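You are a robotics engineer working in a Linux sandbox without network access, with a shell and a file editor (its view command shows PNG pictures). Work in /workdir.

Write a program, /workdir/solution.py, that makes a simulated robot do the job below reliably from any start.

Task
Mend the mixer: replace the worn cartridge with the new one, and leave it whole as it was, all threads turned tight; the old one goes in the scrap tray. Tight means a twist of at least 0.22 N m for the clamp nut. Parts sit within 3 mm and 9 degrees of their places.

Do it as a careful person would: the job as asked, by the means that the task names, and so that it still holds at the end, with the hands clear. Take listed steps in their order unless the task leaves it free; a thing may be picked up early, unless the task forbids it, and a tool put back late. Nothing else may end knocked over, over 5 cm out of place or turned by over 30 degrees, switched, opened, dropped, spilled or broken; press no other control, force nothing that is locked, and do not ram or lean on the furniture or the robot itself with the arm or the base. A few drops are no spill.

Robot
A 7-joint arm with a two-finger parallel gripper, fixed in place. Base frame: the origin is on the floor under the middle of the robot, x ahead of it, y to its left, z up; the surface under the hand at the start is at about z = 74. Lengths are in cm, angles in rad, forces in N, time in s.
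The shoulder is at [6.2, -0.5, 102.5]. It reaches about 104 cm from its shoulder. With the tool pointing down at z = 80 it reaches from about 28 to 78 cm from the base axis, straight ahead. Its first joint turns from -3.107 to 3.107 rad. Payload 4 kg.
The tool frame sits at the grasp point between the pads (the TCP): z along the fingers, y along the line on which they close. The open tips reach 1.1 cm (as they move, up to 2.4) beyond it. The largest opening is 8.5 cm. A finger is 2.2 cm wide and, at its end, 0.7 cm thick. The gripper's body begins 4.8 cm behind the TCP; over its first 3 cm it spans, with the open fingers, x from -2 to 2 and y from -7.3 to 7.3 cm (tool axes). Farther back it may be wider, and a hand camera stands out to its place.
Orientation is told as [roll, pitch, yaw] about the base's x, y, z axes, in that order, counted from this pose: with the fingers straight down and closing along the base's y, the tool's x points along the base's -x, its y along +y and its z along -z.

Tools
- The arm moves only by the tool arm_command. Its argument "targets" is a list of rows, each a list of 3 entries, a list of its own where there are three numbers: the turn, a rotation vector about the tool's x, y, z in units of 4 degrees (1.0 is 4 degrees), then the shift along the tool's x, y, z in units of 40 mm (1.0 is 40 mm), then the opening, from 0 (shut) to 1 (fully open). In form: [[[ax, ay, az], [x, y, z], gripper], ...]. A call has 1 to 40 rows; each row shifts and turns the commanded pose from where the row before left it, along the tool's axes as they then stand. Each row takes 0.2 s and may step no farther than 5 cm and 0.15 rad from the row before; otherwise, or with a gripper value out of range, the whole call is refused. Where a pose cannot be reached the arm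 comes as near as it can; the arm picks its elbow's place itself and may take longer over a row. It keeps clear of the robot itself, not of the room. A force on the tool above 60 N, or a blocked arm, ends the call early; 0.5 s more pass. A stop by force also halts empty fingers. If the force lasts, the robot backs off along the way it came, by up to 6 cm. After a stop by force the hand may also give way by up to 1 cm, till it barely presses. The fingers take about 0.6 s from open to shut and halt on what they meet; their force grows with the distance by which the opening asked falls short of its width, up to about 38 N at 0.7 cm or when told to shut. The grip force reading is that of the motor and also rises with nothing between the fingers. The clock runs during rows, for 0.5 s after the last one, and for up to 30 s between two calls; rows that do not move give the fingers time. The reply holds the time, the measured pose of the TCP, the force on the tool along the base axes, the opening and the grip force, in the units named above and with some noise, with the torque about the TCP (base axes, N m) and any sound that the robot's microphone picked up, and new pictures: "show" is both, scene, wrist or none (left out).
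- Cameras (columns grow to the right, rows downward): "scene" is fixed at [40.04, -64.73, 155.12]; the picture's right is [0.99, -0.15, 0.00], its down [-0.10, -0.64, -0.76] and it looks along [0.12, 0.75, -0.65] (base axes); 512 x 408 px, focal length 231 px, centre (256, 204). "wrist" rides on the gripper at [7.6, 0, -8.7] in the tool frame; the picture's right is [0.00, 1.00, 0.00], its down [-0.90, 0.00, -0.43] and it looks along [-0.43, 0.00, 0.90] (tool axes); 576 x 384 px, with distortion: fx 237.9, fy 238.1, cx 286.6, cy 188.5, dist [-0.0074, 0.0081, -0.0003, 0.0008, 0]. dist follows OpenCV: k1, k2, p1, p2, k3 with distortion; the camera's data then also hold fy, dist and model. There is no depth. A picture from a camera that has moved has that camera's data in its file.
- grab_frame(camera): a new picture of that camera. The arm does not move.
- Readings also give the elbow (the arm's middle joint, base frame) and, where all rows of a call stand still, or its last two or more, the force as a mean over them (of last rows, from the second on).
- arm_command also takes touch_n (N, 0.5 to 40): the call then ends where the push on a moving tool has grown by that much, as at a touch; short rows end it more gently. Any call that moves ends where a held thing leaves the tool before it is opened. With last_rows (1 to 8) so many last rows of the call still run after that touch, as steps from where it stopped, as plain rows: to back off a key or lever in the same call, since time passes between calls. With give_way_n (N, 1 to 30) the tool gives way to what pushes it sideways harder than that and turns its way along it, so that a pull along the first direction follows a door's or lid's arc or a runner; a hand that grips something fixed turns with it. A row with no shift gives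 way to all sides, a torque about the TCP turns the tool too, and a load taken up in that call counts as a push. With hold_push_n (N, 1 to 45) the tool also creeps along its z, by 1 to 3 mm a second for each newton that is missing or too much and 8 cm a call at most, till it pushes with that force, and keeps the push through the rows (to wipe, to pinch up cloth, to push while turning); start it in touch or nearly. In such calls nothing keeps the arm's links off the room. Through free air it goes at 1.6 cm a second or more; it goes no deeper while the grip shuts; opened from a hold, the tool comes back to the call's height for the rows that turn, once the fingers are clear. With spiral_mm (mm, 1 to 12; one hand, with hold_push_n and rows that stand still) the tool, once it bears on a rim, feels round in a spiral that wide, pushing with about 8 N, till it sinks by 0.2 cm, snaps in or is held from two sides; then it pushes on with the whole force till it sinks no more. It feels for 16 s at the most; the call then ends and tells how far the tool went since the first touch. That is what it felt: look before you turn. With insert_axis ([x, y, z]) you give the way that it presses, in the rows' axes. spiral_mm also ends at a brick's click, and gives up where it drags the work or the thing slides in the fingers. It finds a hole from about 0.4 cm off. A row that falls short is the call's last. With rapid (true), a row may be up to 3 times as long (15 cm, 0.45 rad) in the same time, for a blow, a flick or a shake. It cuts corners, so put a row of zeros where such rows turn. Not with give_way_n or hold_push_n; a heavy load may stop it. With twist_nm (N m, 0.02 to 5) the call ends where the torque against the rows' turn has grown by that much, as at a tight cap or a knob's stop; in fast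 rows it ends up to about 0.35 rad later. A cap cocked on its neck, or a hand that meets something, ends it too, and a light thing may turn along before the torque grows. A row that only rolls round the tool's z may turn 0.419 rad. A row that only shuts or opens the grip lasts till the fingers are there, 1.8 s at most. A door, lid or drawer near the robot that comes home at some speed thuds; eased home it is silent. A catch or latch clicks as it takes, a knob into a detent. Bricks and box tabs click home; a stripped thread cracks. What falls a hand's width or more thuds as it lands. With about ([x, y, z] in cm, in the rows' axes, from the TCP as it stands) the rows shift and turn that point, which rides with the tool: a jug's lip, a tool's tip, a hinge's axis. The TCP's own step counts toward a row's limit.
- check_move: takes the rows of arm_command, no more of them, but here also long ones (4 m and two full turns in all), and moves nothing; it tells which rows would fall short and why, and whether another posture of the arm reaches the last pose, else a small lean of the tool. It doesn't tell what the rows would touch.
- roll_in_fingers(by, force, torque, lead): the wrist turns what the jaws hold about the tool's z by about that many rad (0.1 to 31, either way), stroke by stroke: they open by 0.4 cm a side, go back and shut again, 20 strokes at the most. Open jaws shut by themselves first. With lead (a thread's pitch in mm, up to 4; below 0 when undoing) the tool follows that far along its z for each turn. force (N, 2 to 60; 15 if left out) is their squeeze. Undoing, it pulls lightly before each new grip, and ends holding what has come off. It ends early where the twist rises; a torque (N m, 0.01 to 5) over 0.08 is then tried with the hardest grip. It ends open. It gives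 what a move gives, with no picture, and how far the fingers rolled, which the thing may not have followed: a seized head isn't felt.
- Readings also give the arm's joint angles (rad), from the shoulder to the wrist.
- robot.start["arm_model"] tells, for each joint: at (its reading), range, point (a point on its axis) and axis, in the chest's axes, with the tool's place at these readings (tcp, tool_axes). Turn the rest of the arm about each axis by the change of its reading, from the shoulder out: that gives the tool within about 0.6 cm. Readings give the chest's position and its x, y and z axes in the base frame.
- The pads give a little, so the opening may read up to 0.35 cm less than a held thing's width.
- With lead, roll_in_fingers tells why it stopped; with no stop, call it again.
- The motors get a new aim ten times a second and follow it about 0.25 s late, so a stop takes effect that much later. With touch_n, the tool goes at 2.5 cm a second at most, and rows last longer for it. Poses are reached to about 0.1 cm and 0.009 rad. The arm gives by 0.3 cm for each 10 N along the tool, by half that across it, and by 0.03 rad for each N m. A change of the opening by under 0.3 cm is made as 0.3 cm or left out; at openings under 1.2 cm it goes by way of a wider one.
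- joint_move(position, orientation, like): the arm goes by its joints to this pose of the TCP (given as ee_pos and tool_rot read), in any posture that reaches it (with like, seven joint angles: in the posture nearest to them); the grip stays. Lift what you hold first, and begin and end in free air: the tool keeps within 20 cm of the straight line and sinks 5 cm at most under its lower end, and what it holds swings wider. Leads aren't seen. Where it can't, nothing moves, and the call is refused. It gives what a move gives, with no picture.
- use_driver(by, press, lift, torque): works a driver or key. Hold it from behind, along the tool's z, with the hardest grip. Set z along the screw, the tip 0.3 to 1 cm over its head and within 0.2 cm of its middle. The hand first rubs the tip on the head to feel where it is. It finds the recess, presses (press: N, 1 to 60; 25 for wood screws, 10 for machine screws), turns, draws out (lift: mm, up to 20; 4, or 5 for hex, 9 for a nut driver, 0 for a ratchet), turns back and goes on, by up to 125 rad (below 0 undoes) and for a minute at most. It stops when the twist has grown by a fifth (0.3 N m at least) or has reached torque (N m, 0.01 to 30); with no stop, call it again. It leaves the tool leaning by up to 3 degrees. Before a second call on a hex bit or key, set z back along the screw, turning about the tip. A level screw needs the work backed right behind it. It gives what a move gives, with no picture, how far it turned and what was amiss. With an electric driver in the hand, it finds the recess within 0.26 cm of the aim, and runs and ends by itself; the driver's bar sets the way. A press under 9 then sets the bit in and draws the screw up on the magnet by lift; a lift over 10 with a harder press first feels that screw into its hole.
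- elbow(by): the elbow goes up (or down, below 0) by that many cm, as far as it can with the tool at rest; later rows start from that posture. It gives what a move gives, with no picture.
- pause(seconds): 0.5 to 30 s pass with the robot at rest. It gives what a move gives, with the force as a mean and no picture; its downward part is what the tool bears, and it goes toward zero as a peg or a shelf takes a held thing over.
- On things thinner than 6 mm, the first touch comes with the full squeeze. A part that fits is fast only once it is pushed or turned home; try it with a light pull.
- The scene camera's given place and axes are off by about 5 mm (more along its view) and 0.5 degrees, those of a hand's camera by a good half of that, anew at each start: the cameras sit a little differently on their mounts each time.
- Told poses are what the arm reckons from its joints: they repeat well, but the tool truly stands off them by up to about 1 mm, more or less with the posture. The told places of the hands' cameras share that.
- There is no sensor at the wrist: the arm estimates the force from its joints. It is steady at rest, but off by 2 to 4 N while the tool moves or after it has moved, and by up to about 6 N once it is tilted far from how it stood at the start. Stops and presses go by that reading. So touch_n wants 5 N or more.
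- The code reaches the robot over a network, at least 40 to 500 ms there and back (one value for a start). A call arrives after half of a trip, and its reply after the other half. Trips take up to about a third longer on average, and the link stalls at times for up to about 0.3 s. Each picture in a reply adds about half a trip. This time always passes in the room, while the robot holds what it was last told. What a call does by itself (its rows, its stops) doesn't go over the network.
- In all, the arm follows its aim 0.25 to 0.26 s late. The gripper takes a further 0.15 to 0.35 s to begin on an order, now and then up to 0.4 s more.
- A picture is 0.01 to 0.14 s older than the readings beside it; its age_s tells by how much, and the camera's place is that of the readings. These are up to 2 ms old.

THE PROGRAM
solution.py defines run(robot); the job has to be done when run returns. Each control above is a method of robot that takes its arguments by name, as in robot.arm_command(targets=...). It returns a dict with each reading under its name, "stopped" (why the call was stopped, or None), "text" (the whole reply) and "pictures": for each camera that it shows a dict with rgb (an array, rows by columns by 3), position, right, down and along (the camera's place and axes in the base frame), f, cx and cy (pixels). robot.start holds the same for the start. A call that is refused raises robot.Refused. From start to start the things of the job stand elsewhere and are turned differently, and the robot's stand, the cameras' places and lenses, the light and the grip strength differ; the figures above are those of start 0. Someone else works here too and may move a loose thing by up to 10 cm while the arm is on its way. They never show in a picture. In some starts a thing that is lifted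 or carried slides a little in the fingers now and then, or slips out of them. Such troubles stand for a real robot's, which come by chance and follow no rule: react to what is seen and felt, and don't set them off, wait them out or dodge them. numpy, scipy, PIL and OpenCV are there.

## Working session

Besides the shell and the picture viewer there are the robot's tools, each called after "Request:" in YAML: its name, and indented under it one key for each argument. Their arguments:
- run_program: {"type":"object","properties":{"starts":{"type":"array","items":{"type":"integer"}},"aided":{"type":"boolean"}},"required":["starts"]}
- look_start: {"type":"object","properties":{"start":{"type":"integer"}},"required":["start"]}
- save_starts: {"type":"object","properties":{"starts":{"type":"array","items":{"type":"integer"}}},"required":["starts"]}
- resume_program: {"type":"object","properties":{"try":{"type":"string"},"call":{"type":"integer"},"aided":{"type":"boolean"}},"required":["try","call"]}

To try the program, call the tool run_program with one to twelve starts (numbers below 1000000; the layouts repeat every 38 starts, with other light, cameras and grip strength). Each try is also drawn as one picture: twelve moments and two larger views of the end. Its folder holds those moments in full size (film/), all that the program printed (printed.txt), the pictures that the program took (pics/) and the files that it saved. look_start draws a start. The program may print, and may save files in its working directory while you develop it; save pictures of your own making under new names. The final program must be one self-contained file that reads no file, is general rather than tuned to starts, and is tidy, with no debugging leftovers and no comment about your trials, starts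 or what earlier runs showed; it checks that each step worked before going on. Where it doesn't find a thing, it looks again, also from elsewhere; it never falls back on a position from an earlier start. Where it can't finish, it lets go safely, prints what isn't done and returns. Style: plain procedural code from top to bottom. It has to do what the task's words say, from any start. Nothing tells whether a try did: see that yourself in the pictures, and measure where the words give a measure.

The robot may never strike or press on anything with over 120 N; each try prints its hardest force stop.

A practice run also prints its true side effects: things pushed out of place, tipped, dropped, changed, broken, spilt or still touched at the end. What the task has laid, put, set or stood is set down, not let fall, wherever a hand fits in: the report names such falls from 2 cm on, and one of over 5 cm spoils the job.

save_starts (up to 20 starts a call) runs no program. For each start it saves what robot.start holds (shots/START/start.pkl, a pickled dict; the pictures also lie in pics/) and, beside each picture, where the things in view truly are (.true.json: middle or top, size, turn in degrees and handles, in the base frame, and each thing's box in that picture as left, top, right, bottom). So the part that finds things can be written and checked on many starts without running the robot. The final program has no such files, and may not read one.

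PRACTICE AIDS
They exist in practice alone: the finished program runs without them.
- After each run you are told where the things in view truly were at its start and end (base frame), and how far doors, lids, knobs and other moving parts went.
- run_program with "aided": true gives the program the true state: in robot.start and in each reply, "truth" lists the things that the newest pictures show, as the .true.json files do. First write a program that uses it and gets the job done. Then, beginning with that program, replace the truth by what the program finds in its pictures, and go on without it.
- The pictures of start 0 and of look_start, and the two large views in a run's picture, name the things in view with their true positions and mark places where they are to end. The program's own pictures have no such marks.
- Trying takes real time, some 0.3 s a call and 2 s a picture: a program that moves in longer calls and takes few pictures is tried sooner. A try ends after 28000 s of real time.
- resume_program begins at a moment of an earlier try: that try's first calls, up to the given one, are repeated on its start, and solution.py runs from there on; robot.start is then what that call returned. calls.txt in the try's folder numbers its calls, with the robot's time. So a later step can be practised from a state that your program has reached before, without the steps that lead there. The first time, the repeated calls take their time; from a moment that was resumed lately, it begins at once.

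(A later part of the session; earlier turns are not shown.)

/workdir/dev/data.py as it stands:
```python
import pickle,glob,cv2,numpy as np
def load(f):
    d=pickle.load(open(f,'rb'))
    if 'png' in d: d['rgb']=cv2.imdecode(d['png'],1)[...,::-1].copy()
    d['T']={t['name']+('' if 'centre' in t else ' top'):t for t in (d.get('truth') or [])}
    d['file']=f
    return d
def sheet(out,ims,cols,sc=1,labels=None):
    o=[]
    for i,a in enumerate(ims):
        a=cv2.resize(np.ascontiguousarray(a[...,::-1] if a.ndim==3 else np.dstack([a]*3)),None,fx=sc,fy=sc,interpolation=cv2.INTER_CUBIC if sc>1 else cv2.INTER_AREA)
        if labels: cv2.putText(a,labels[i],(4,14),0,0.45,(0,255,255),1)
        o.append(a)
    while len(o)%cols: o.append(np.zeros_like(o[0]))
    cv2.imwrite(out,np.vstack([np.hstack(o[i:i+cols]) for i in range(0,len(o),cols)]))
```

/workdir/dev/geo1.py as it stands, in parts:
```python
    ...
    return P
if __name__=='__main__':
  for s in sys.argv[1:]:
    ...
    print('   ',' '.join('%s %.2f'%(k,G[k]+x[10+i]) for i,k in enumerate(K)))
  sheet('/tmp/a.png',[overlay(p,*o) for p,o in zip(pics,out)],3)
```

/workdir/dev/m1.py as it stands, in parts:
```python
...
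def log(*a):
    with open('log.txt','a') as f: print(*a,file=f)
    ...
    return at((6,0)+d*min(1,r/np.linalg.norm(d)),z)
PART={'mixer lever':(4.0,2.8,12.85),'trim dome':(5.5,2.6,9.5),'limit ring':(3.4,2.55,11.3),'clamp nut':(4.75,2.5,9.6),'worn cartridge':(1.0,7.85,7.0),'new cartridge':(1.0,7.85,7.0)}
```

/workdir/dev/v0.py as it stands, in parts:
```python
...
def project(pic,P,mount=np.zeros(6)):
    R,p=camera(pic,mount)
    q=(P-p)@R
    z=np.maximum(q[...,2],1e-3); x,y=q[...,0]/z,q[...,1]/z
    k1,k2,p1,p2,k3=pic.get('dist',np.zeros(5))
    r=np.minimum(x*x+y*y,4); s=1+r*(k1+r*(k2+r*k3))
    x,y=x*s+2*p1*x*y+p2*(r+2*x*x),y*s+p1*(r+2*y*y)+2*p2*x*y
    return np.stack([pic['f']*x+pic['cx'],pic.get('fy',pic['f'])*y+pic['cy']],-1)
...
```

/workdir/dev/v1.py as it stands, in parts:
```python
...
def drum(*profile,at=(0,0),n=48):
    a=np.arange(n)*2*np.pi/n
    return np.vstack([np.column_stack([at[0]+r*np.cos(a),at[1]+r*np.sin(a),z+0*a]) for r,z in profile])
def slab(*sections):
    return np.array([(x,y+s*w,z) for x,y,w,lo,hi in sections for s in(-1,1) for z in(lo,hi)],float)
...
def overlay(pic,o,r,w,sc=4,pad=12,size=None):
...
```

```bash
cd /workdir && cat > dev/geo2.py <<'EOF'
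import sys; sys.path.insert(0,'dev')
from data import *; from v1 import *
G=dict(ph=.66,pb=4.95,pf=6.02,pw=5.05,sy=6.24,sr=.44,sz=.5,nr=2.4,nz=11.3,rr=1.7,rz=12.3,ri=1.2,st=.5,sh=14.8)
def mixer(g):
    P=[('plate',slab((g['pb'],0,g['pw'],0,g['ph']),(-g['pf'],0,g['pw'],0,g['ph'])))]
    for s in(-1,1):
        P+=[('plate',slab((1.14,s*6.1,1.12,0,.35),(-1.14,s*6.1,1.12,0,.35))),('screw',drum((g['sr'],g['sz']),at=(0,s*g['sy']),n=24))]
    P+=[('hidden',drum((3.2,.6),(2.8,9.5))),('hidden',slab((-2,0,2.2,5,9),(-13,0,1.9,6,9.5))),('hidden',drum((2.4,9.6),(2.4,11.0))),
        ('brass',drum((g['nr'],g['nz']))),('red',drum((g['rr'],g['nz']),(g['rr'],g['rz']))),('tan',drum((g['ri'],g['rz']+.01))),('stem',slab((g['st'],0,g['st'],12.3,g['sh']),(-g['st'],0,g['st'],12.3,g['sh'])))]
    return P
if __name__=='__main__':
  for s in sys.argv[1:]:
    fs=sorted(glob.glob(f'runs/015_start{s}/*ringcal.pkl'))
    pics=[load(f) for f in fs]; t=load(glob.glob(f'runs/015_start{s}/002*.pkl')[0])['T']['trim dome']
    K=list(G)
    def fn(x): return mixer({k:G[k]+x[10+i] for i,k in enumerate(K)}),Rz(x[3]),np.r_[x[:3]],x[4:10]
    x0=np.r_[t['centre'][:2],74,np.radians(t['yaw']+90),np.zeros(6+len(K))]
    sig=np.r_[.3,.3,.01,.05,[.005]*3,[.3]*3,[1e-4]*len(K)]
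    x,out,sd=fit([(p,fn) for p in pics],x0,sig,(8,6,4))
    sig[10:]=.2; sig[10+K.index('rz')]=1e-3
    x,out,sd=fit([(p,fn) for p in pics],x,sig,(3,2,1.5,1.5))
    print(s,np.round(x[:4]-x0[:4],3),'rot',np.round(np.degrees(x[4:7]),2),'t',np.round(x[7:10],2),'sd',np.round(np.degrees(sd[4:7]),2),np.round(sd[7:10],2))
    print('   ',' '.join('%s %.2f'%(k,G[k]+x[10+i]) for i,k in enumerate(K)))
  sheet('/tmp/a.png',[overlay(p,*(a[o[0][:,0]>6] for a in o),size=55) for p,o in zip(pics,out)],3)
EOF
time python3 dev/geo2.py 0 3 6 8 11 12 13 14 20 22 25 2
```

```text
0 [ 0.006  0.019 -0.    -0.001] rot [-0.13  0.11 -0.06] t [ 0.17 -0.04  0.04] sd [0.06 0.05 0.05] [0.01 0.02 0.02]
    ph 0.76 pb 5.02 pf 6.06 pw 5.05 sy 6.24 sr 0.46 sz 0.58 nr 2.32 nz 11.30 rr 1.70 rz 12.30 ri 1.21 st 0.48 sh 14.73
3 [ 0.002  0.045 -0.    -0.001] rot [ 0.35  0.02 -0.05] t [ 0.21  0.23 -0.09] sd [0.06 0.05 0.05] [0.01 0.02 0.02]
    ph 0.78 pb 5.04 pf 6.07 pw 5.05 sy 6.24 sr 0.46 sz 0.60 nr 2.32 nz 11.28 rr 1.70 rz 12.30 ri 1.20 st 0.48 sh 14.73
6 [ 0.01   0.094  0.    -0.002] rot [-0.21  0.01  0.04] t [ 0.21  0.28 -0.16] sd [0.07 0.05 0.05] [0.02 0.02 0.02]
    ph 0.81 pb 4.82 pf 6.06 pw 5.05 sy 6.23 sr 0.46 sz 0.58 nr 2.32 nz 11.30 rr 1.69 rz 12.30 ri 1.19 st 0.49 sh 14.72
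8 [-0.016 -0.    -0.     0.   ] rot [-0.01  0.17 -0.08] t [ 0.06  0.06 -0.27] sd [0.06 0.05 0.05] [0.01 0.02 0.02]
    ph 0.76 pb 5.03 pf 5.93 pw 5.03 sy 6.25 sr 0.46 sz 0.60 nr 2.32 nz 11.30 rr 1.70 rz 12.30 ri 1.20 st 0.48 sh 14.73
11 [-0.032  0.047 -0.    -0.   ] rot [-0.11  0.13  0.09] t [-0.03  0.18  0.02] sd [0.06 0.05 0.05] [0.01 0.02 0.02]
    ph 0.87 pb 4.82 pf 6.03 pw 5.02 sy 6.21 sr 0.46 sz 0.62 nr 2.31 nz 11.30 rr 1.69 rz 12.30 ri 1.21 st 0.48 sh 14.73
12 [0.004 0.007 0.    0.001] rot [0.02 0.04 0.1 ] t [ 0.15 -0.13  0.18] sd [0.06 0.05 0.05] [0.01 0.02 0.02]
    ph 0.77 pb 5.04 pf 6.05 pw 5.04 sy 6.22 sr 0.46 sz 0.60 nr 2.32 nz 11.30 rr 1.70 rz 12.30 ri 1.20 st 0.48 sh 14.73
13 [-0.013  0.009  0.     0.003] rot [-0.04  0.07  0.08] t [0.1  0.26 0.18] sd [0.06 0.04 0.05] [0.01 0.02 0.02]
    ph 0.77 pb 4.86 pf 5.92 pw 5.03 sy 6.23 sr 0.46 sz 0.59 nr 2.38 nz 11.27 rr 1.69 rz 12.30 ri 1.21 st 0.47 sh 14.73
14 [-0.001 -0.036  0.     0.001] rot [ 0.1  -0.28  0.16] t [0.23 0.18 0.04] sd [0.07 0.05 0.05] [0.01 0.02 0.02]
    ph 0.74 pb 4.86 pf 6.04 pw 5.04 sy 6.23 sr 0.46 sz 0.58 nr 2.36 nz 11.36 rr 1.70 rz 12.30 ri 1.21 st 0.47 sh 14.74
20 [ 0.003 -0.011 -0.     0.001] rot [-0.03 -0.06  0.17] t [ 0.2   0.05 -0.38] sd [0.06 0.05 0.05] [0.01 0.02 0.02]
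    ph 0.80 pb 4.81 pf 6.05 pw 5.05 sy 6.24 sr 0.46 sz 0.60 nr 2.32 nz 11.29 rr 1.70 rz 12.30 ri 1.21 st 0.47 sh 14.74
22 [ 0.038 -0.1   -0.001  0.048] rot [-0.68  1.33 -2.47] t [ 0.01  0.   -0.55] sd [0.11 0.09 0.1 ] [0.03 0.03 0.04]
    ph 0.64 pb 4.98 pf 6.12 pw 5.22 sy 6.42 sr 0.47 sz 0.49 nr 2.44 nz 11.26 rr 1.77 rz 12.30 ri 1.25 st 0.51 sh 14.81
25 [-0.066 -0.004 -0.    -0.001] rot [0.09 0.02 0.27] t [-0.08  0.21 -0.1 ] sd [0.06 0.05 0.05] [0.01 0.02 0.02]
    ph 0.81 pb 4.83 pf 6.06 pw 5.04 sy 6.24 sr 0.47 sz 0.58 nr 2.34 nz 11.32 rr 1.70 rz 12.30 ri 1.20 st 0.48 sh 14.73
2 [-0.005 -0.02  -0.     0.001] rot [0.18 0.08 0.18] t [ 0.1   0.49 -0.17] sd [0.06 0.04 0.05] [0.01 0.02 0.02]
    ph 0.77 pb 5.04 pf 6.05 pw 5.04 sy 6.23 sr 0.46 sz 0.61 nr 2.31 nz 11.29 rr 1.70 rz 12.30 ri 1.21 st 0.48 sh 14.72
real	0m10.354s
user	0m18.854s
sys	0m0.114s
```

View /tmp/a.png

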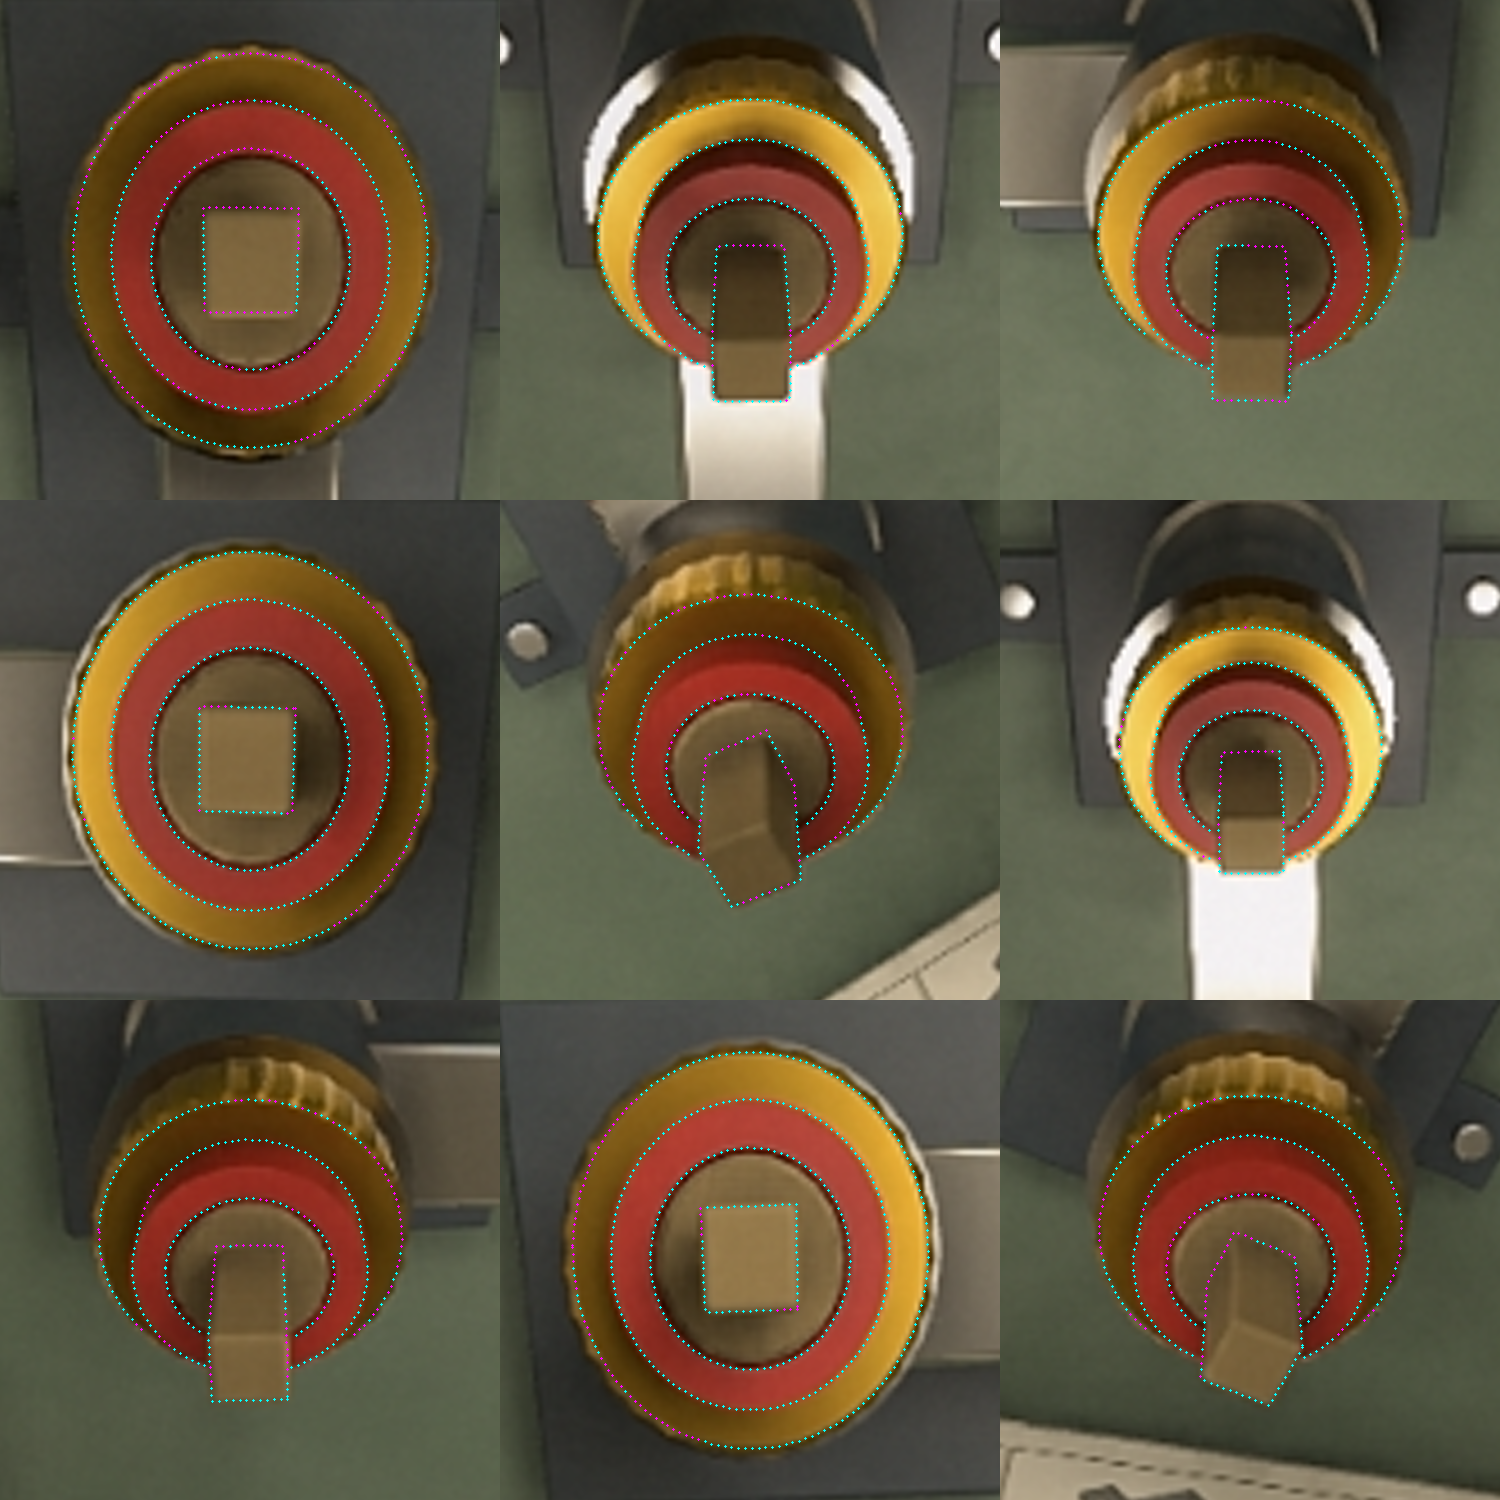

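```bash
cd /workdir && python3 - <<'EOF'
import sys; sys.path.insert(0,'dev')
from data import *; from v1 import *
def crop(d,c,h=7.5,n=210):
    uv=project(d,np.array(c,float)); dist=np.linalg.norm(d['position']-c); r=h*238/dist; sc=n/2/r
    return cv2.warpAffine(d['rgb'],np.float32([[sc,0,n/2-sc*uv[0]],[0,sc,n/2-sc*uv[1]]]),(n,n),flags=cv2.INTER_CUBIC)
ims=[];lab=[]
for name,ss in (('mixer lever',(0,2,3,6,13,14,20,25)),('trim dome',(0,3,14,25,20))):
  for s in ss:
    for k in ('nadir','side','low'):
        f=glob.glob(f'runs/015_start{s}/*drop_{k}_{name.replace(" ","")}.pkl')
        if not f: continue
        d=load(f[0]); t=d['T'].get(name)
        if t: ims.append(crop(d,t['centre'],6.5 if 'lever' in name else 5)); lab.append(f"{s} {k} {t['tilt']}")
sheet('/tmp/a.png',ims,7,1,lab)
EOF
```

```text
(no output)
```

View /tmp/a.png

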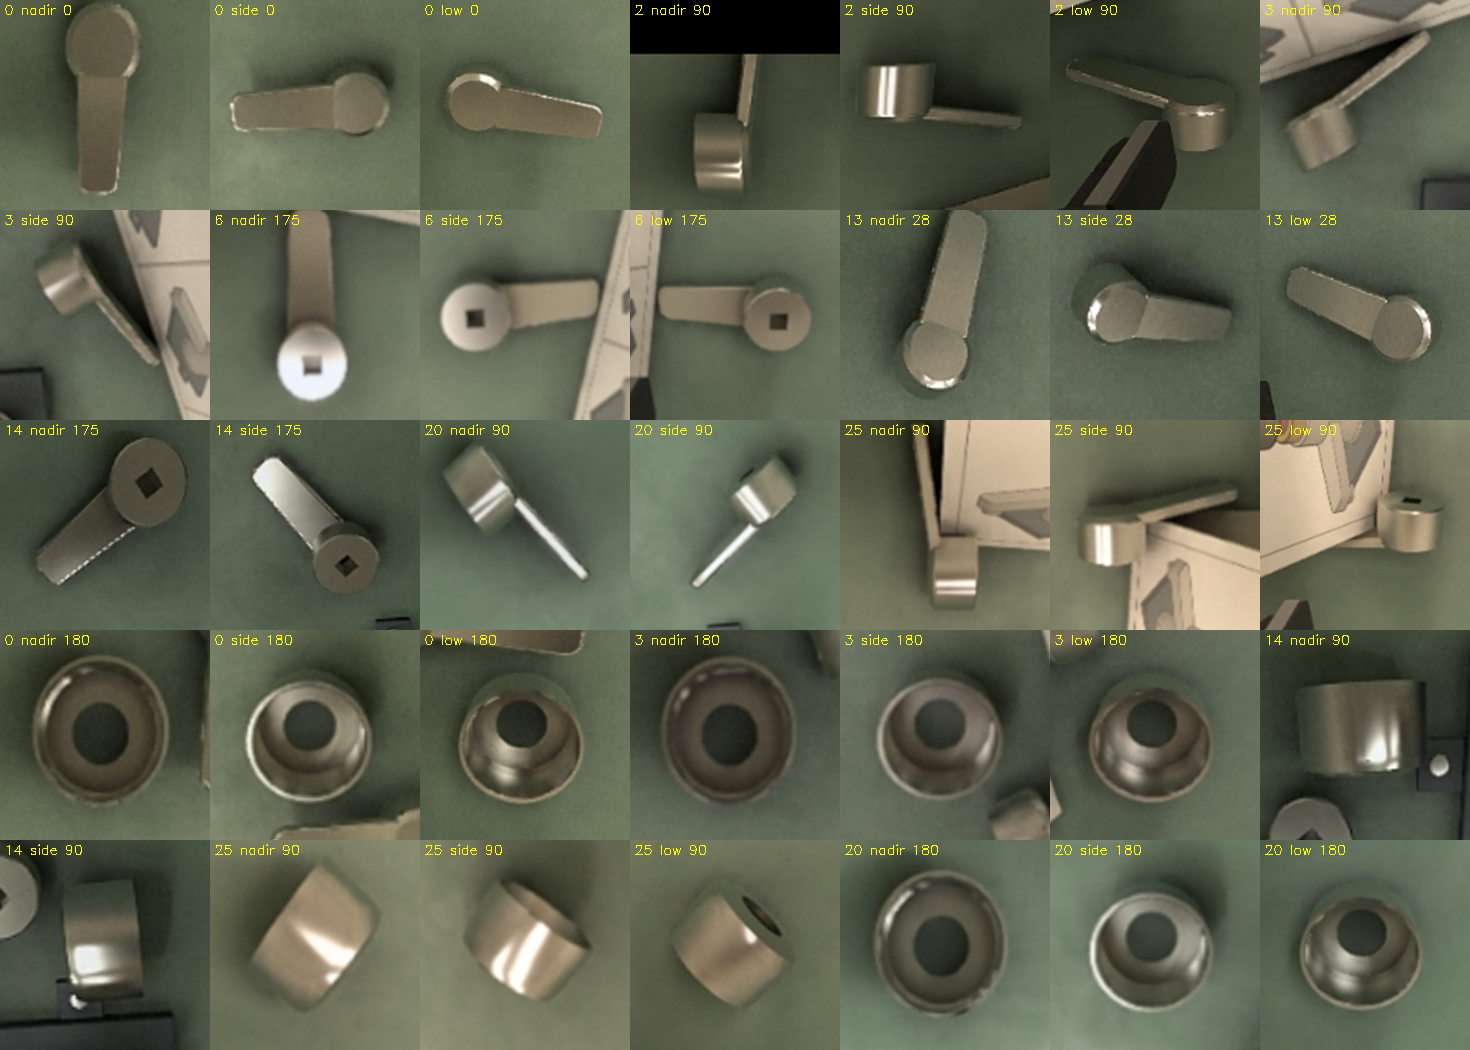

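```bash
cd /workdir && python3 - <<'EOF'
import sys; sys.path.insert(0,'dev')
from data import *; from v1 import *
np.set_printoptions(precision=2,suppress=True,linewidth=200)
def chroma(rgb):
    L=np.log(cv2.GaussianBlur(rgb.astype(np.float32),(0,0),0.7)+6)
    return np.dstack([L[...,0]-L[...,1],L[...,2]-L[...,1],L[...,1]])
import collections
st=collections.defaultdict(list)
for s in (2,3,4,5,6,7,10,25):
    tabs=[]
    for f in sorted(glob.glob(f'runs/014_start{s}/*.pkl')):
        if not any(k in f for k in('nadir','_top_','pre_','survey')): continue
        d=load(f); c=chroma(d['rgb']); top=c[:225].reshape(-1,3); g=top[(top[:,0]<-0.03)&(top[:,1]<-0.03)]; tab=np.median(g,0); tabs.append(tab)
        def samp(k,P):
            uv=np.round(project(d,np.array(P,float))).astype(int).reshape(-1,2)
            ok=(uv>=0).all(1)&(uv[:,0]<576)&(uv[:,1]<225)
            if ok.all(): st[k].append(np.median(c[uv[:,1],uv[:,0]],0)-tab)
        st['table'].extend(g[::997]-tab)
        for n,t in d['T'].items():
            if 'centre' not in t: continue
            C=np.array(t['centre']); z=t['foot_top_z']
            if n=='scrap tray': samp('tray',C+drum((3,-1)))
            if z[0]>75: 
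                if n=='trim dome':
                    a=np.radians(t['yaw']+90); samp('plate',np.array([[4.3,4.3,0],[4.3,-4.3,0],[3.5,4.4,0],[3.5,-4.4,0]])@Rz(a).T+[C[0],C[1],74.8])
                continue
            if n=='limit ring' and 'nadir_limit' in f: samp('ring',C+drum((1.45,.5)))
            if n=='clamp nut': samp('nut',C+drum((1.8,.85)))
            if n=='trim dome': samp('dome',C+drum((2,1.5)))
            if n=='mixer lever': samp('lever',C+[0,0,1.5]+drum((.5,0)))
            if n=='new cartridge' and 'nadir_new' in f: samp('blue',C+drum((1.5,-.2))); samp('white',C+drum((.7,1.4)))
    tabs=np.array(tabs); print(s,tabs.mean(0),tabs.std(0))
for k,v in st.items():
    v=np.array(v); print(k,len(v),*np.percentile(v,[1,10,50,90,99],axis=0).T)
EOF
```

```text
2 [-0.07 -0.23  4.65] [0.  0.  0.1]
3 [-0.08 -0.18  4.81] [0.   0.01 0.1 ]
4 [-0.13 -0.16  4.63] [0.   0.01 0.12]
5 [-0.06 -0.24  4.71] [0.   0.   0.08]
6 [-0.08 -0.19  4.84] [0.   0.01 0.09]
7 [-0.09 -0.21  4.59] [0.   0.01 0.09]
10 [-0.11 -0.17  4.86] [0.   0.01 0.1 ]
25 [-0.04 -0.24  4.89] [0.   0.   0.08]
table 12446 [-0.03 -0.02 -0.    0.02  0.04] [-0.04 -0.02 -0.    0.02  0.12] [-0.78 -0.23 -0.    0.16  0.27]
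plate 24 [0.04 0.05 0.05 0.06 0.07] [0.15 0.16 0.17 0.18 0.19] [-0.64 -0.59 -0.55 -0.49 -0.43]
tray 48 [0.65 0.73 0.82 0.87 0.94] [0.01 0.03 0.05 0.07 0.08] [-0.64 -0.49 -0.31 -0.16 -0.14]
lever 72 [0.06 0.12 0.15 0.17 0.18] [-0.03 -0.01  0.05  0.13  0.2 ] [-0.36 -0.26  0.06  0.68  0.76]
dome 45 [0.07 0.13 0.15 0.16 0.17] [-0.01  0.    0.02  0.11  0.17] [-0.08 -0.    0.16  0.47  0.57]
nut 27 [0.12 0.26 0.35 0.38 0.39] [-0.98 -0.97 -0.88 -0.56 -0.08] [-0.23 -0.16  0.27  0.6   0.71]
blue 8 [-0.18 -0.17 -0.05 -0.01  0.  ] [0.08 0.14 0.29 0.47 0.51] [-0.63 -0.58 -0.39 -0.26 -0.22]
white 8 [0.12 0.13 0.14 0.14 0.14] [0.06 0.07 0.08 0.09 0.1 ] [0.15 0.18 0.27 0.36 0.36]
ring 8 [0.39 0.48 0.81 0.93 0.99] [-0.    0.    0.02  0.03  0.03] [-0.67 -0.64 -0.58 -0.56 -0.55]
```

```bash
cd /workdir && cat > dev/cls.py <<'EOF'
import sys; sys.path.insert(0,'dev')
from data import *; from v1 import *
HUES=[('table',0,0),('slate',.07,.2),('pale',.15,.04),('pale',.2,-.08),('tan',.33,-.3),('red',.7,.05),('brass',.36,-.8),('blue',-.15,.5)]
def colours(pic):
    rgb=cv2.GaussianBlur(pic['rgb'].astype(np.float32),(0,0),0.7)
    green=rgb[(rgb[...,1]>1.02*rgb[...,0])&(rgb[...,1]>1.08*rgb[...,2])&(rgb[...,1]>50)]
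    L=np.log(rgb/np.median(green,0)+0.04)
    hue=L[...,[0,2]]-L[...,[1]]
    d=((hue[...,None,:]-np.float32([h[1:] for h in HUES]))*np.float32([1.3,1]))**2
    return d.sum(-1).argmin(-1),L[...,1]
PAL=np.uint8([(40,110,40),(90,90,140),(255,255,255),(255,255,220),(170,130,80),(255,0,0),(255,200,0),(0,0,255)])
if __name__=='__main__':
    ims=[]
    for f in ['runs/015_start0/*_all.pkl','runs/015_start25/*_all.pkl','runs/015_start13/*_all.pkl','runs/015_start8/001*.pkl','runs/015_start14/*drop_nadir_trim*','runs/015_start11/002*.pkl']:
        d=load(glob.glob(f)[0]); k,L=colours(d); c=PAL[k]; c[L<-1.3]=0
        ims+=[d['rgb'][:260,60:540],c[:260,60:540]]
    sheet('/tmp/a.png',ims,4,0.8)
EOF
python3 dev/cls.py
```

```text
(no output)
```

View /tmp/a.png

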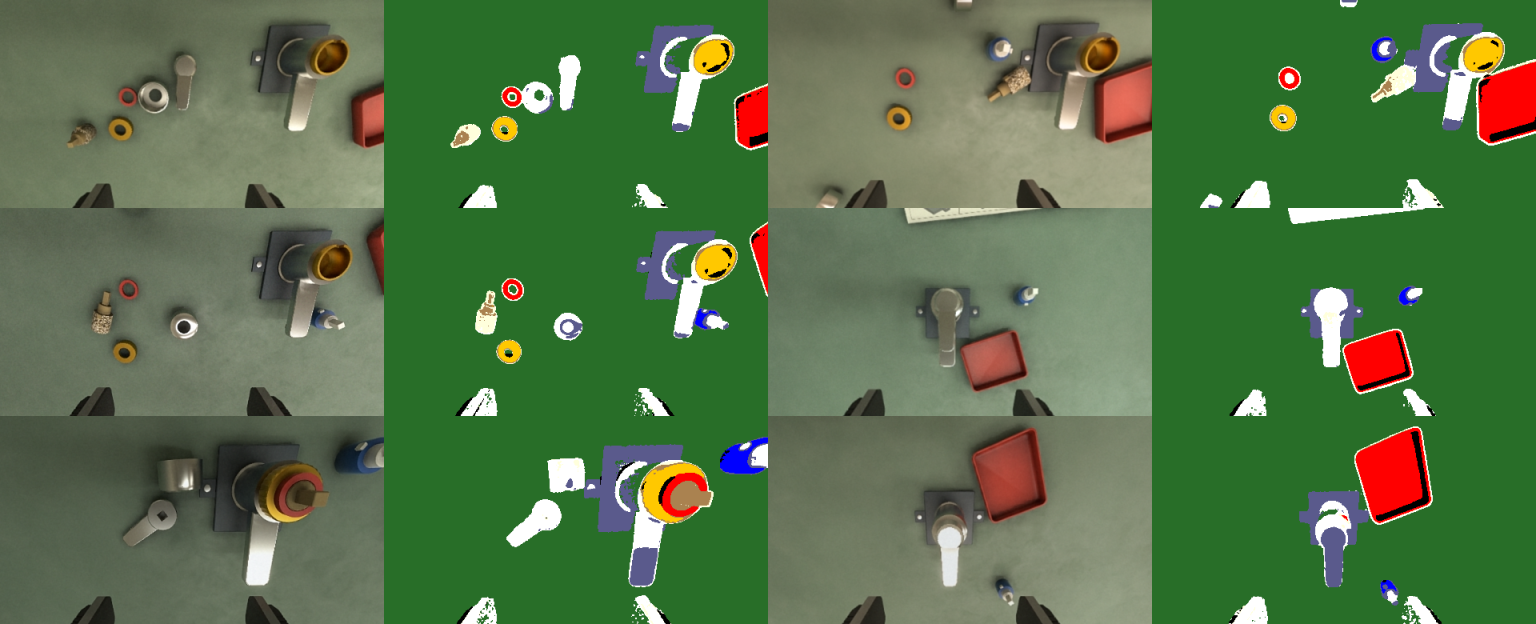

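```bash
cd /workdir && cat > dev/geo3.py <<'EOF'
import sys,os; sys.path.insert(0,'dev')
from data import *; from v1 import *
import geo2
np.set_printoptions(precision=2,suppress=True,linewidth=200)
if not os.path.exists('dev/mounts.pkl'):
    geo2.G.update(ph=.8,pb=5,sz=.6,nr=2.32,st=.48,sh=14.73,sr=.46); out={}
    for s in (0,2,3,6,8,11,12,13,14,20,25):
        pics=[load(f) for f in sorted(glob.glob(f'runs/015_start{s}/*ringcal.pkl'))]; t=load(glob.glob(f'runs/015_start{s}/002*.pkl')[0])['T']['trim dome']
        P=geo2.mixer(geo2.G); fn=lambda x:(P,Rz(x[3]),x[:3],x[4:10])
        x,o,sd=fit([(p,fn) for p in pics],np.r_[t['centre'][:2],74,np.radians(t['yaw']+90),np.zeros(6)],np.r_[.3,.3,.01,.05,[.005]*3,[.3]*3],(8,6,4,3,2,1.5)); out[s]=x
    pickle.dump(out,open('dev/mounts.pkl','wb'))
MO=pickle.load(open('dev/mounts.pkl','rb'))
def lever(g):
    return [('a',drum((g['r'],0),(g['r'],g['h1']),(g['r2'],g['h']))),
            ('a',slab((-1.6,0,g['w0'],g['l0'],g['l0']+g['t0']),(-g['x1']+.3,0,g['w1'],g['l1'],g['l1']+g['t1']),(-g['x1'],0,g['w1']-.3,g['l1'],g['l1']+g['t1']))),
            ('b',slab((g['s'],0,g['s'],-.01,0),(-g['s'],0,g['s'],-.01,0))),('c',drum((g['r2'],g['h']+.01)))]
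def dome(g): return [('a',drum((g['r'],0),(g['r'],g['h1']),(g['r2'],g['h2']),(g['r3'],g['h']))),('b',drum((g['ri'],g['h']+.01))),('b',drum((g['r']-.1,-.01)))]
def nut(g): return [('a',drum((g['r'],0),(g['r'],g['h']))),('b',drum((g['ri'],g['h']+.01))),('b',drum((g['rb'],-.01)))]
def cart(g): return [('a',drum((g['r'],0),(g['r'],g['h']))),('b',drum((g['rn'],g['h']),(g['rn'],g['hn']))),('c',slab((g['s'],0,g['s'],g['hn'],g['hs']),(-g['s'],0,g['s'],g['hn'],g['hs']))),('d',slab((1.7,0,g['lw'],g['l0'],g['l1']),(g['lx'],0,g['lw'],g['l0'],g['l1'])))]
def rest(up):
    up=np.array(up,float); return Rot.align_vectors([[0,0,1]],[up/np.linalg.norm(up)])[0].as_matrix()
def go(name,shape,G,cases,tag='drop',fixed=(),symm=False):
    K=list(G); items=[]; x0=[0]*len(K); sig=[1e-4]*len(K); P=shape(G); V=np.vstack([p[1] for p in P]); cen=(V.min(0)+V.max(0))/2
    for s,ups in cases:
        pics=[load(f) for f in sorted(glob.glob(f'runs/015_start{s}/*{tag}_*_{name.replace(" ","")}.pkl')) if 'scene' not in f]
        t=pics[-1]['T'][name]; m=MO[s][4:]; best=None
        for up in ups:
          for yaw in ([0] if symm and up[2] else np.radians(t['yaw']+np.arange(4)*90)):
            R=Rz(yaw)@rest(up); p=np.array(t['centre'])-R@cen; p[2]=74-(V@R.T)[:,2].min()
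            fn=lambda x,R=R:(P,Rz(x[2])@R,np.r_[x[:2],p[2]],m)
            x,o,sd=fit([(q,fn) for q in pics],np.r_[p[:2],0],[.3,.3,.1],(4,3,2))
            q=np.mean([np.mean(w*(abs(r)<1)) for _,r,w in o if len(r)])
            if best is None or q>best[0]: best=(q,Rz(x[2])@R,np.r_[x[:2],p[2]],up)
        q,R,p,up=best; k=len(x0); x0+=[0]*6; sig+=[.2,.2,.02,.05,.05,.05] if abs(up[2])!=1 else [.2,.2,.02,1e-3,1e-3,.05]
        def fn(x,R=R,p=p,k=k,m=m):
            P=shape({n:G[n]+x[i] for i,n in enumerate(K)}); R2=Rot.from_rotvec(x[k+3:k+6]).as_matrix()@R
            return P,R2,np.r_[p[:2]+x[k:k+2],74+x[k+2]-(np.vstack([a[1] for a in P])@R2.T)[:,2].min()],m
        items+=[(q,fn) for q in pics]
    sig=np.array(sig); sig[:len(K)]=[1e-4 if k in fixed else .15 for k in K]
    x,out,sd=fit(items,x0,sig,(2.5,2,1.5))
    print(name,' '.join('%s %.2f(%.2f)'%(k,G[k]+x[i],sd[i]) for i,k in enumerate(K)))
    print('  ups',*{tuple(np.round(fn(x)[1][2],2).tolist()) for q,fn in items})
    return [cv2.resize(overlay(q,*o),(250,250),interpolation=cv2.INTER_AREA) for (q,fn),o in zip(items,out) if len(o[0])]
if __name__=='__main__':
    side=[(.14,1,0),(.14,-1,0)]
    ims=go('mixer lever',lever,dict(r=2,h1=2.7,r2=1.7,h=3.0,w0=1.3,l0=2.45,t0=.55,x1=7.4,w1=1.,l1=3.,t1=.5,s=.52),[(0,[(0,0,1)]),(2,side),(20,side),(14,[(-.08,0,-1)]),(11,[(-.08,0,-1)]),(13,[(.47,0,.88)])])
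    sheet('/tmp/a.png',ims,6)
    ims=go('trim dome',dome,dict(r=2.75,h1=2.4,r2=2.5,h2=3.05,r3=1.8,h=3.4,ri=1.3),[(11,[(0,0,1)]),(13,[(0,0,1)]),(25,[(0,1,0)]),(14,[(0,1,0)]),(20,[(0,0,-1)])],symm=True)[::2]
    ims+=go('clamp nut',nut,dict(r=2.38,h=1.7,ri=1.2,rb=2.1),[(11,[(0,0,1)]),(13,[(0,0,1)]),(3,[(0,0,1)])],symm=True)[:4]
    ims+=go('limit ring',nut,dict(r=1.7,h=1.,ri=1.2,rb=1.2),[(11,[(0,0,1)]),(13,[(0,0,1)]),(3,[(0,0,1)])],symm=True)[:4]
    ims+=go('new cartridge',cart,dict(r=1.75,h=3.7,rn=1.15,hn=5.3,s=.5,hs=7.8,lw=.32,l0=3.2,l1=3.7,lx=2.05),[(s,[(0,0,1)]) for s in(0,11,13,14,3,12)],'stand')[:8]
    sheet('/tmp/b.png',ims,6)
EOF
time python3 dev/geo3.py
```

```text
mixer lever r 1.93(0.01) h1 2.69(0.12) r2 1.77(0.02) h 2.74(0.03) w0 1.34(0.02) l0 2.19(0.04) t0 0.48(0.05) x1 7.36(0.03) w1 1.03(0.02) l1 2.96(0.06) t1 0.43(0.07) s 0.53(0.02)
  ups (-0.08, 0.0, -1.0) (0.14, -0.99, -0.01) (0.13, -0.99, -0.01) (0.46, -0.01, 0.89) (0.0, -0.0, 1.0)
trim dome r 2.74(0.01) h1 2.23(0.08) r2 2.60(0.02) h2 3.10(0.04) r3 1.76(0.14) h 3.25(0.03) ri 1.28(0.01)
  ups (0.0, 0.0, -1.0) (-0.0, -0.0, 1.0) (-0.0, 1.0, 0.0) (0.0, 1.0, -0.01)
clamp nut r 2.33(0.01) h 1.61(0.04) ri 1.20(0.01) rb 2.10(0.15)
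  ups (-0.0, -0.0, 1.0)
limit ring r 1.72(0.01) h 0.88(0.05) ri 1.20(0.01) rb 1.20(0.15)
  ups (0.0, 0.0, 1.0)Traceback (most recent call last):
  File "/workdir/dev/geo3.py", line 51, in <module>
    ims+=go('new cartridge',cart,dict(r=1.75,h=3.7,rn=1.15,hn=5.3,s=.5,hs=7.8,lw=.32,l0=3.2,l1=3.7,lx=2.05),[(s,[(0,0,1)]) for s in(0,11,13,14,3,12)],'stand')[:8]
         ~~^^^^^^^^^^^^^^^^^^^^^^^^^^^^^^^^^^^^^^^^^^^^^^^^^^^^^^^^^^^^^^^^^^^^^^^^^^^^^^^^^^^^^^^^^^^^^^^^^^^^^^^^^^^^^^^^^^^^^^^^^^^^^^^^^^^^^^^^^^^^^^^^^^^
  File "/workdir/dev/geo3.py", line 26, in go
    t=pics[-1]['T'][name]; m=MO[s][4:]; best=None
      ~~~~~~~~~~~~~^^^^^^
KeyError: 'new cartridge'

real	0m7.909s
user	0m8.489s
sys	0m0.169s
```

View /tmp/a.png

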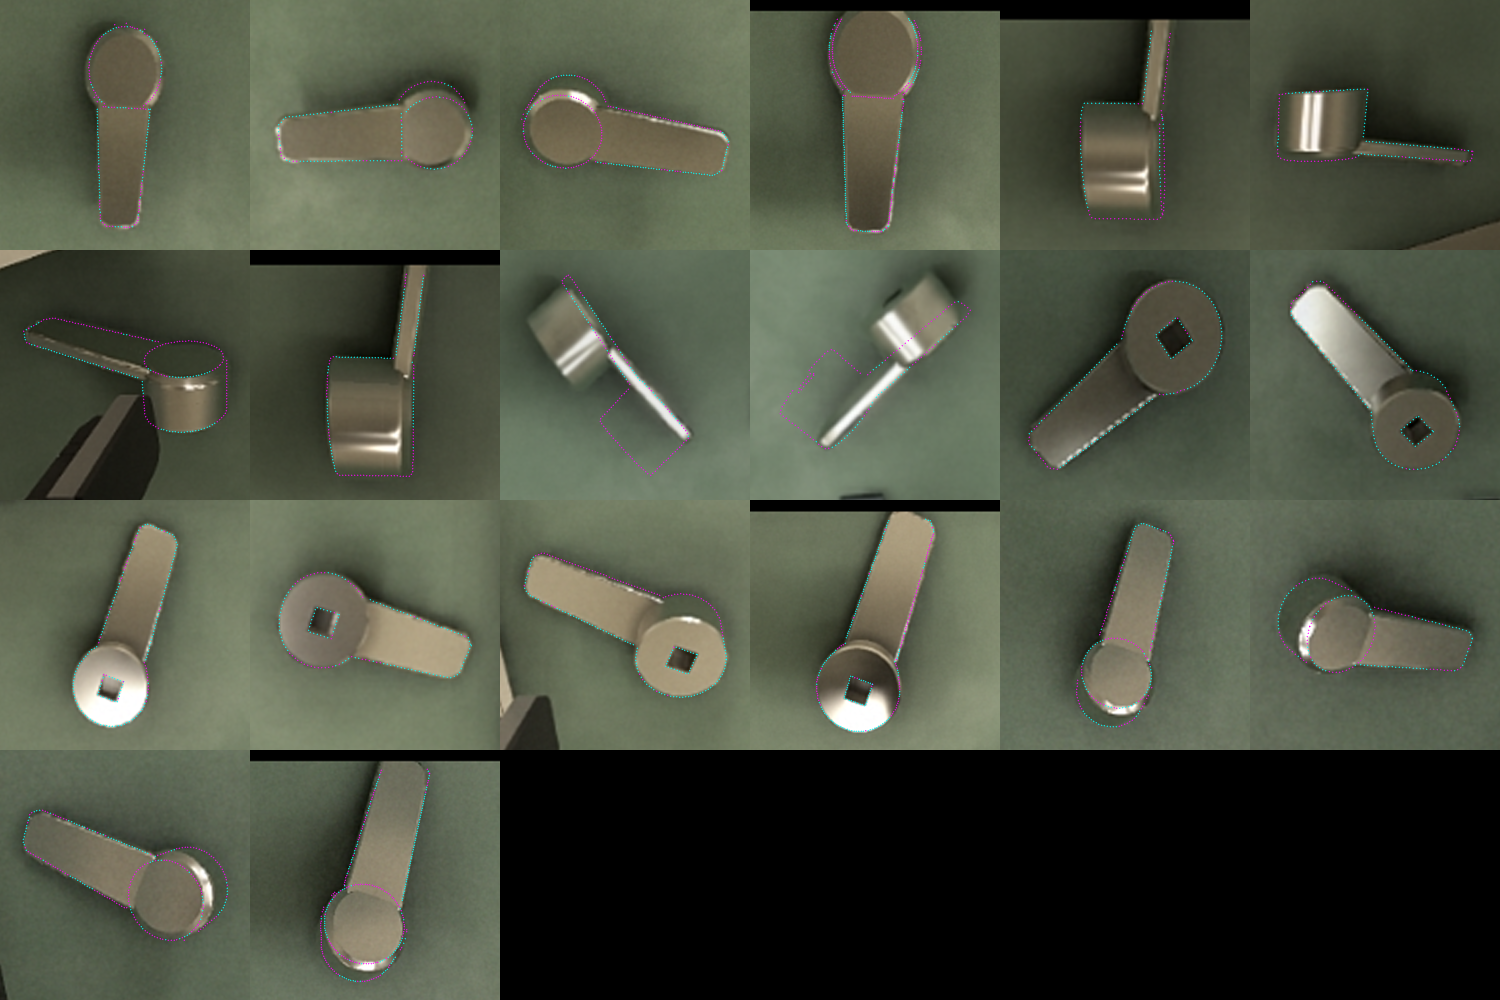

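View /tmp/b.png

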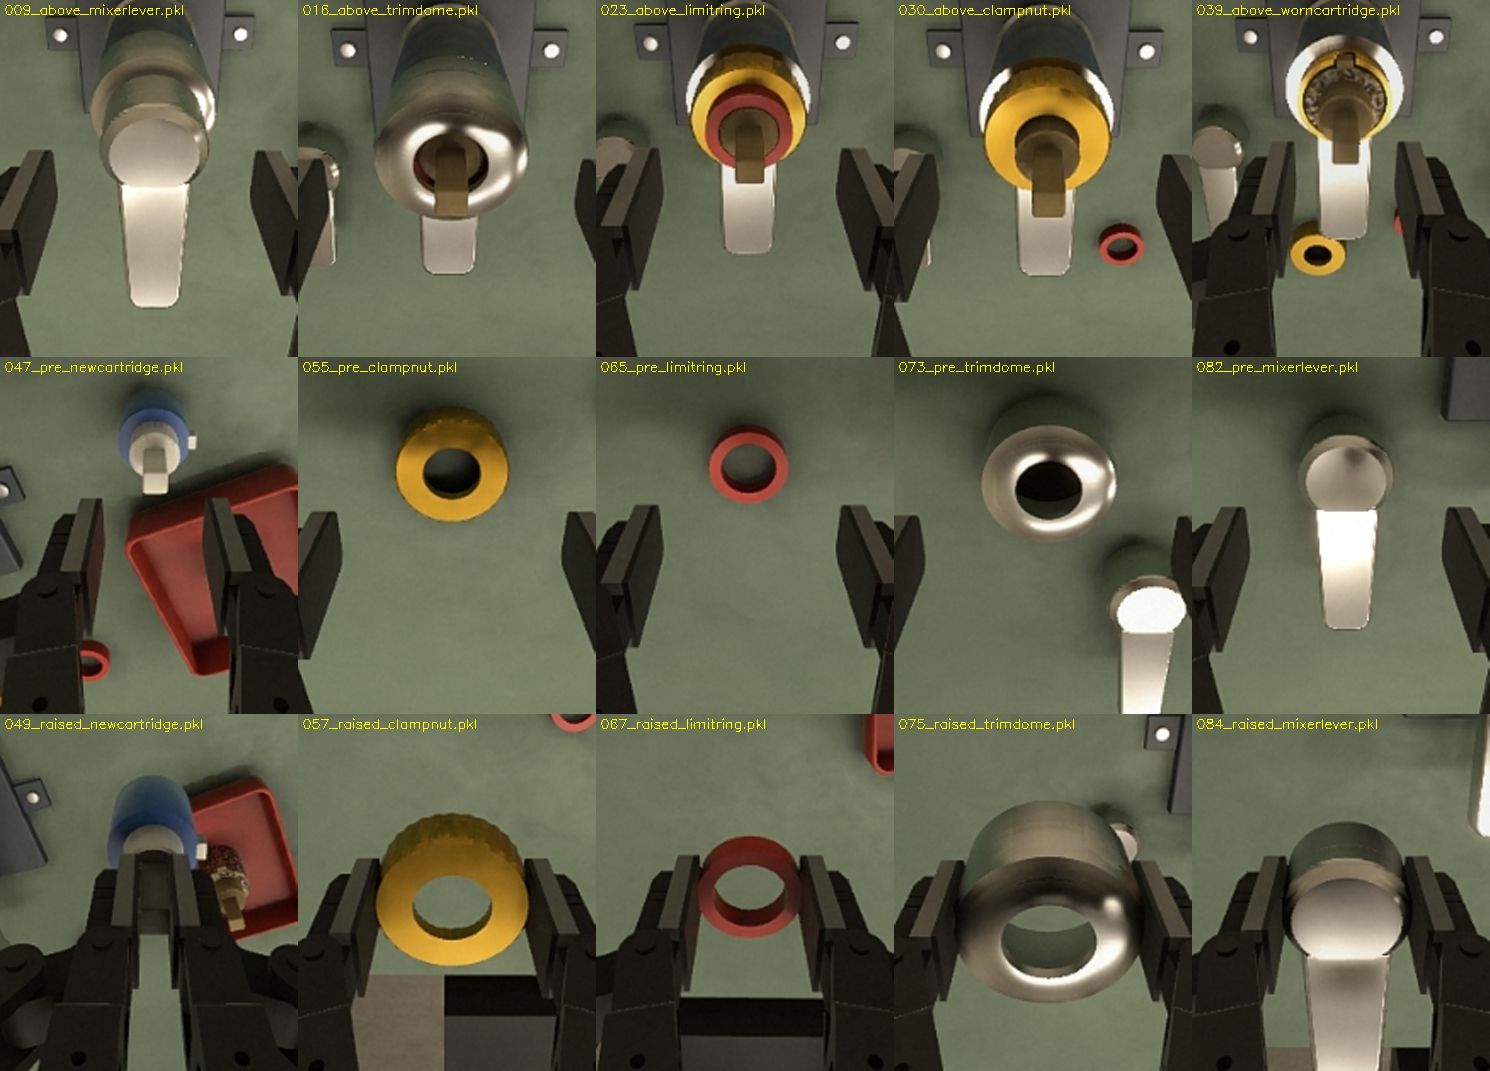

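```bash
cd /workdir && python3 - <<'EOF'
import sys; sys.path.insert(0,'dev')
import geo3; from geo3 import *
src=open('dev/geo3.py').read().replace("t=pics[-1]['T'][name]","t=[p['T'][name] for p in pics if name in p['T']][0]"); open('dev/geo3.py','w').write(src)
import importlib; importlib.reload(geo3); from geo3 import *
ims=go('new cartridge',cart,dict(r=1.75,h=3.7,rn=1.15,hn=5.3,s=.5,hs=7.8,lw=.32,l0=3.2,l1=3.7,lx=2.05),[(s,[(0,0,1)]) for s in(0,11,13,14,3,12,8)],'stand')[:6]
side=[(.14,1,0),(.14,-1,0)]
go('mixer lever',lever,dict(r=2,h1=2.5,r2=1.7,h=2.8,w0=1.34,l0=2.2,t0=.5,x1=7.4,w1=1.03,l1=2.96,t1=.45,s=.52),[(0,[(0,0,1)]),(2,side),(14,[(-.08,0,-1)]),(11,[(-.08,0,-1)]),(13,[(.47,0,.88)])])
for f in ('runs/015_start13/*drop_lownadir_worn*','runs/015_start25/*drop_side_worn*','runs/015_start8/*drop_low_clampnut*','runs/015_start8/*drop_low_limit*','runs/015_start14/*drop_nadir_clamp*','runs/015_start13/*empty*'):
    g=sorted(glob.glob(f))
    if not g: continue
    d=load(g[0]); n=[k for k in d['T'] if k.replace(' ','') in g[0]]
    c=np.array(d['T'][n[0]]['centre']) if n else np.r_[MO[13][:2],84.5]
    uv=project(d,c); r=4.5*238/np.linalg.norm(d['position']-c); sc=125/r
    ims.append(cv2.warpAffine(d['rgb'],np.float32([[sc,0,125-sc*uv[0]],[0,sc,125-sc*uv[1]]]),(250,250),flags=cv2.INTER_CUBIC))
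sheet('/tmp/b.png',ims,6)
EOF
```

```text
Traceback (most recent call last):
  File "<stdin>", line 5, in <module>
  File "/workdir/dev/geo3.py", line 26, in go
    t=[p['T'][name] for p in pics if name in p['T']][0]; m=MO[s][4:]; best=None
      ~~~~~~~~~~~~~~~~~~~~~~~~~~~~~~~~~~~~~~~~~~~~~~^^^
IndexError: list index out of range
```

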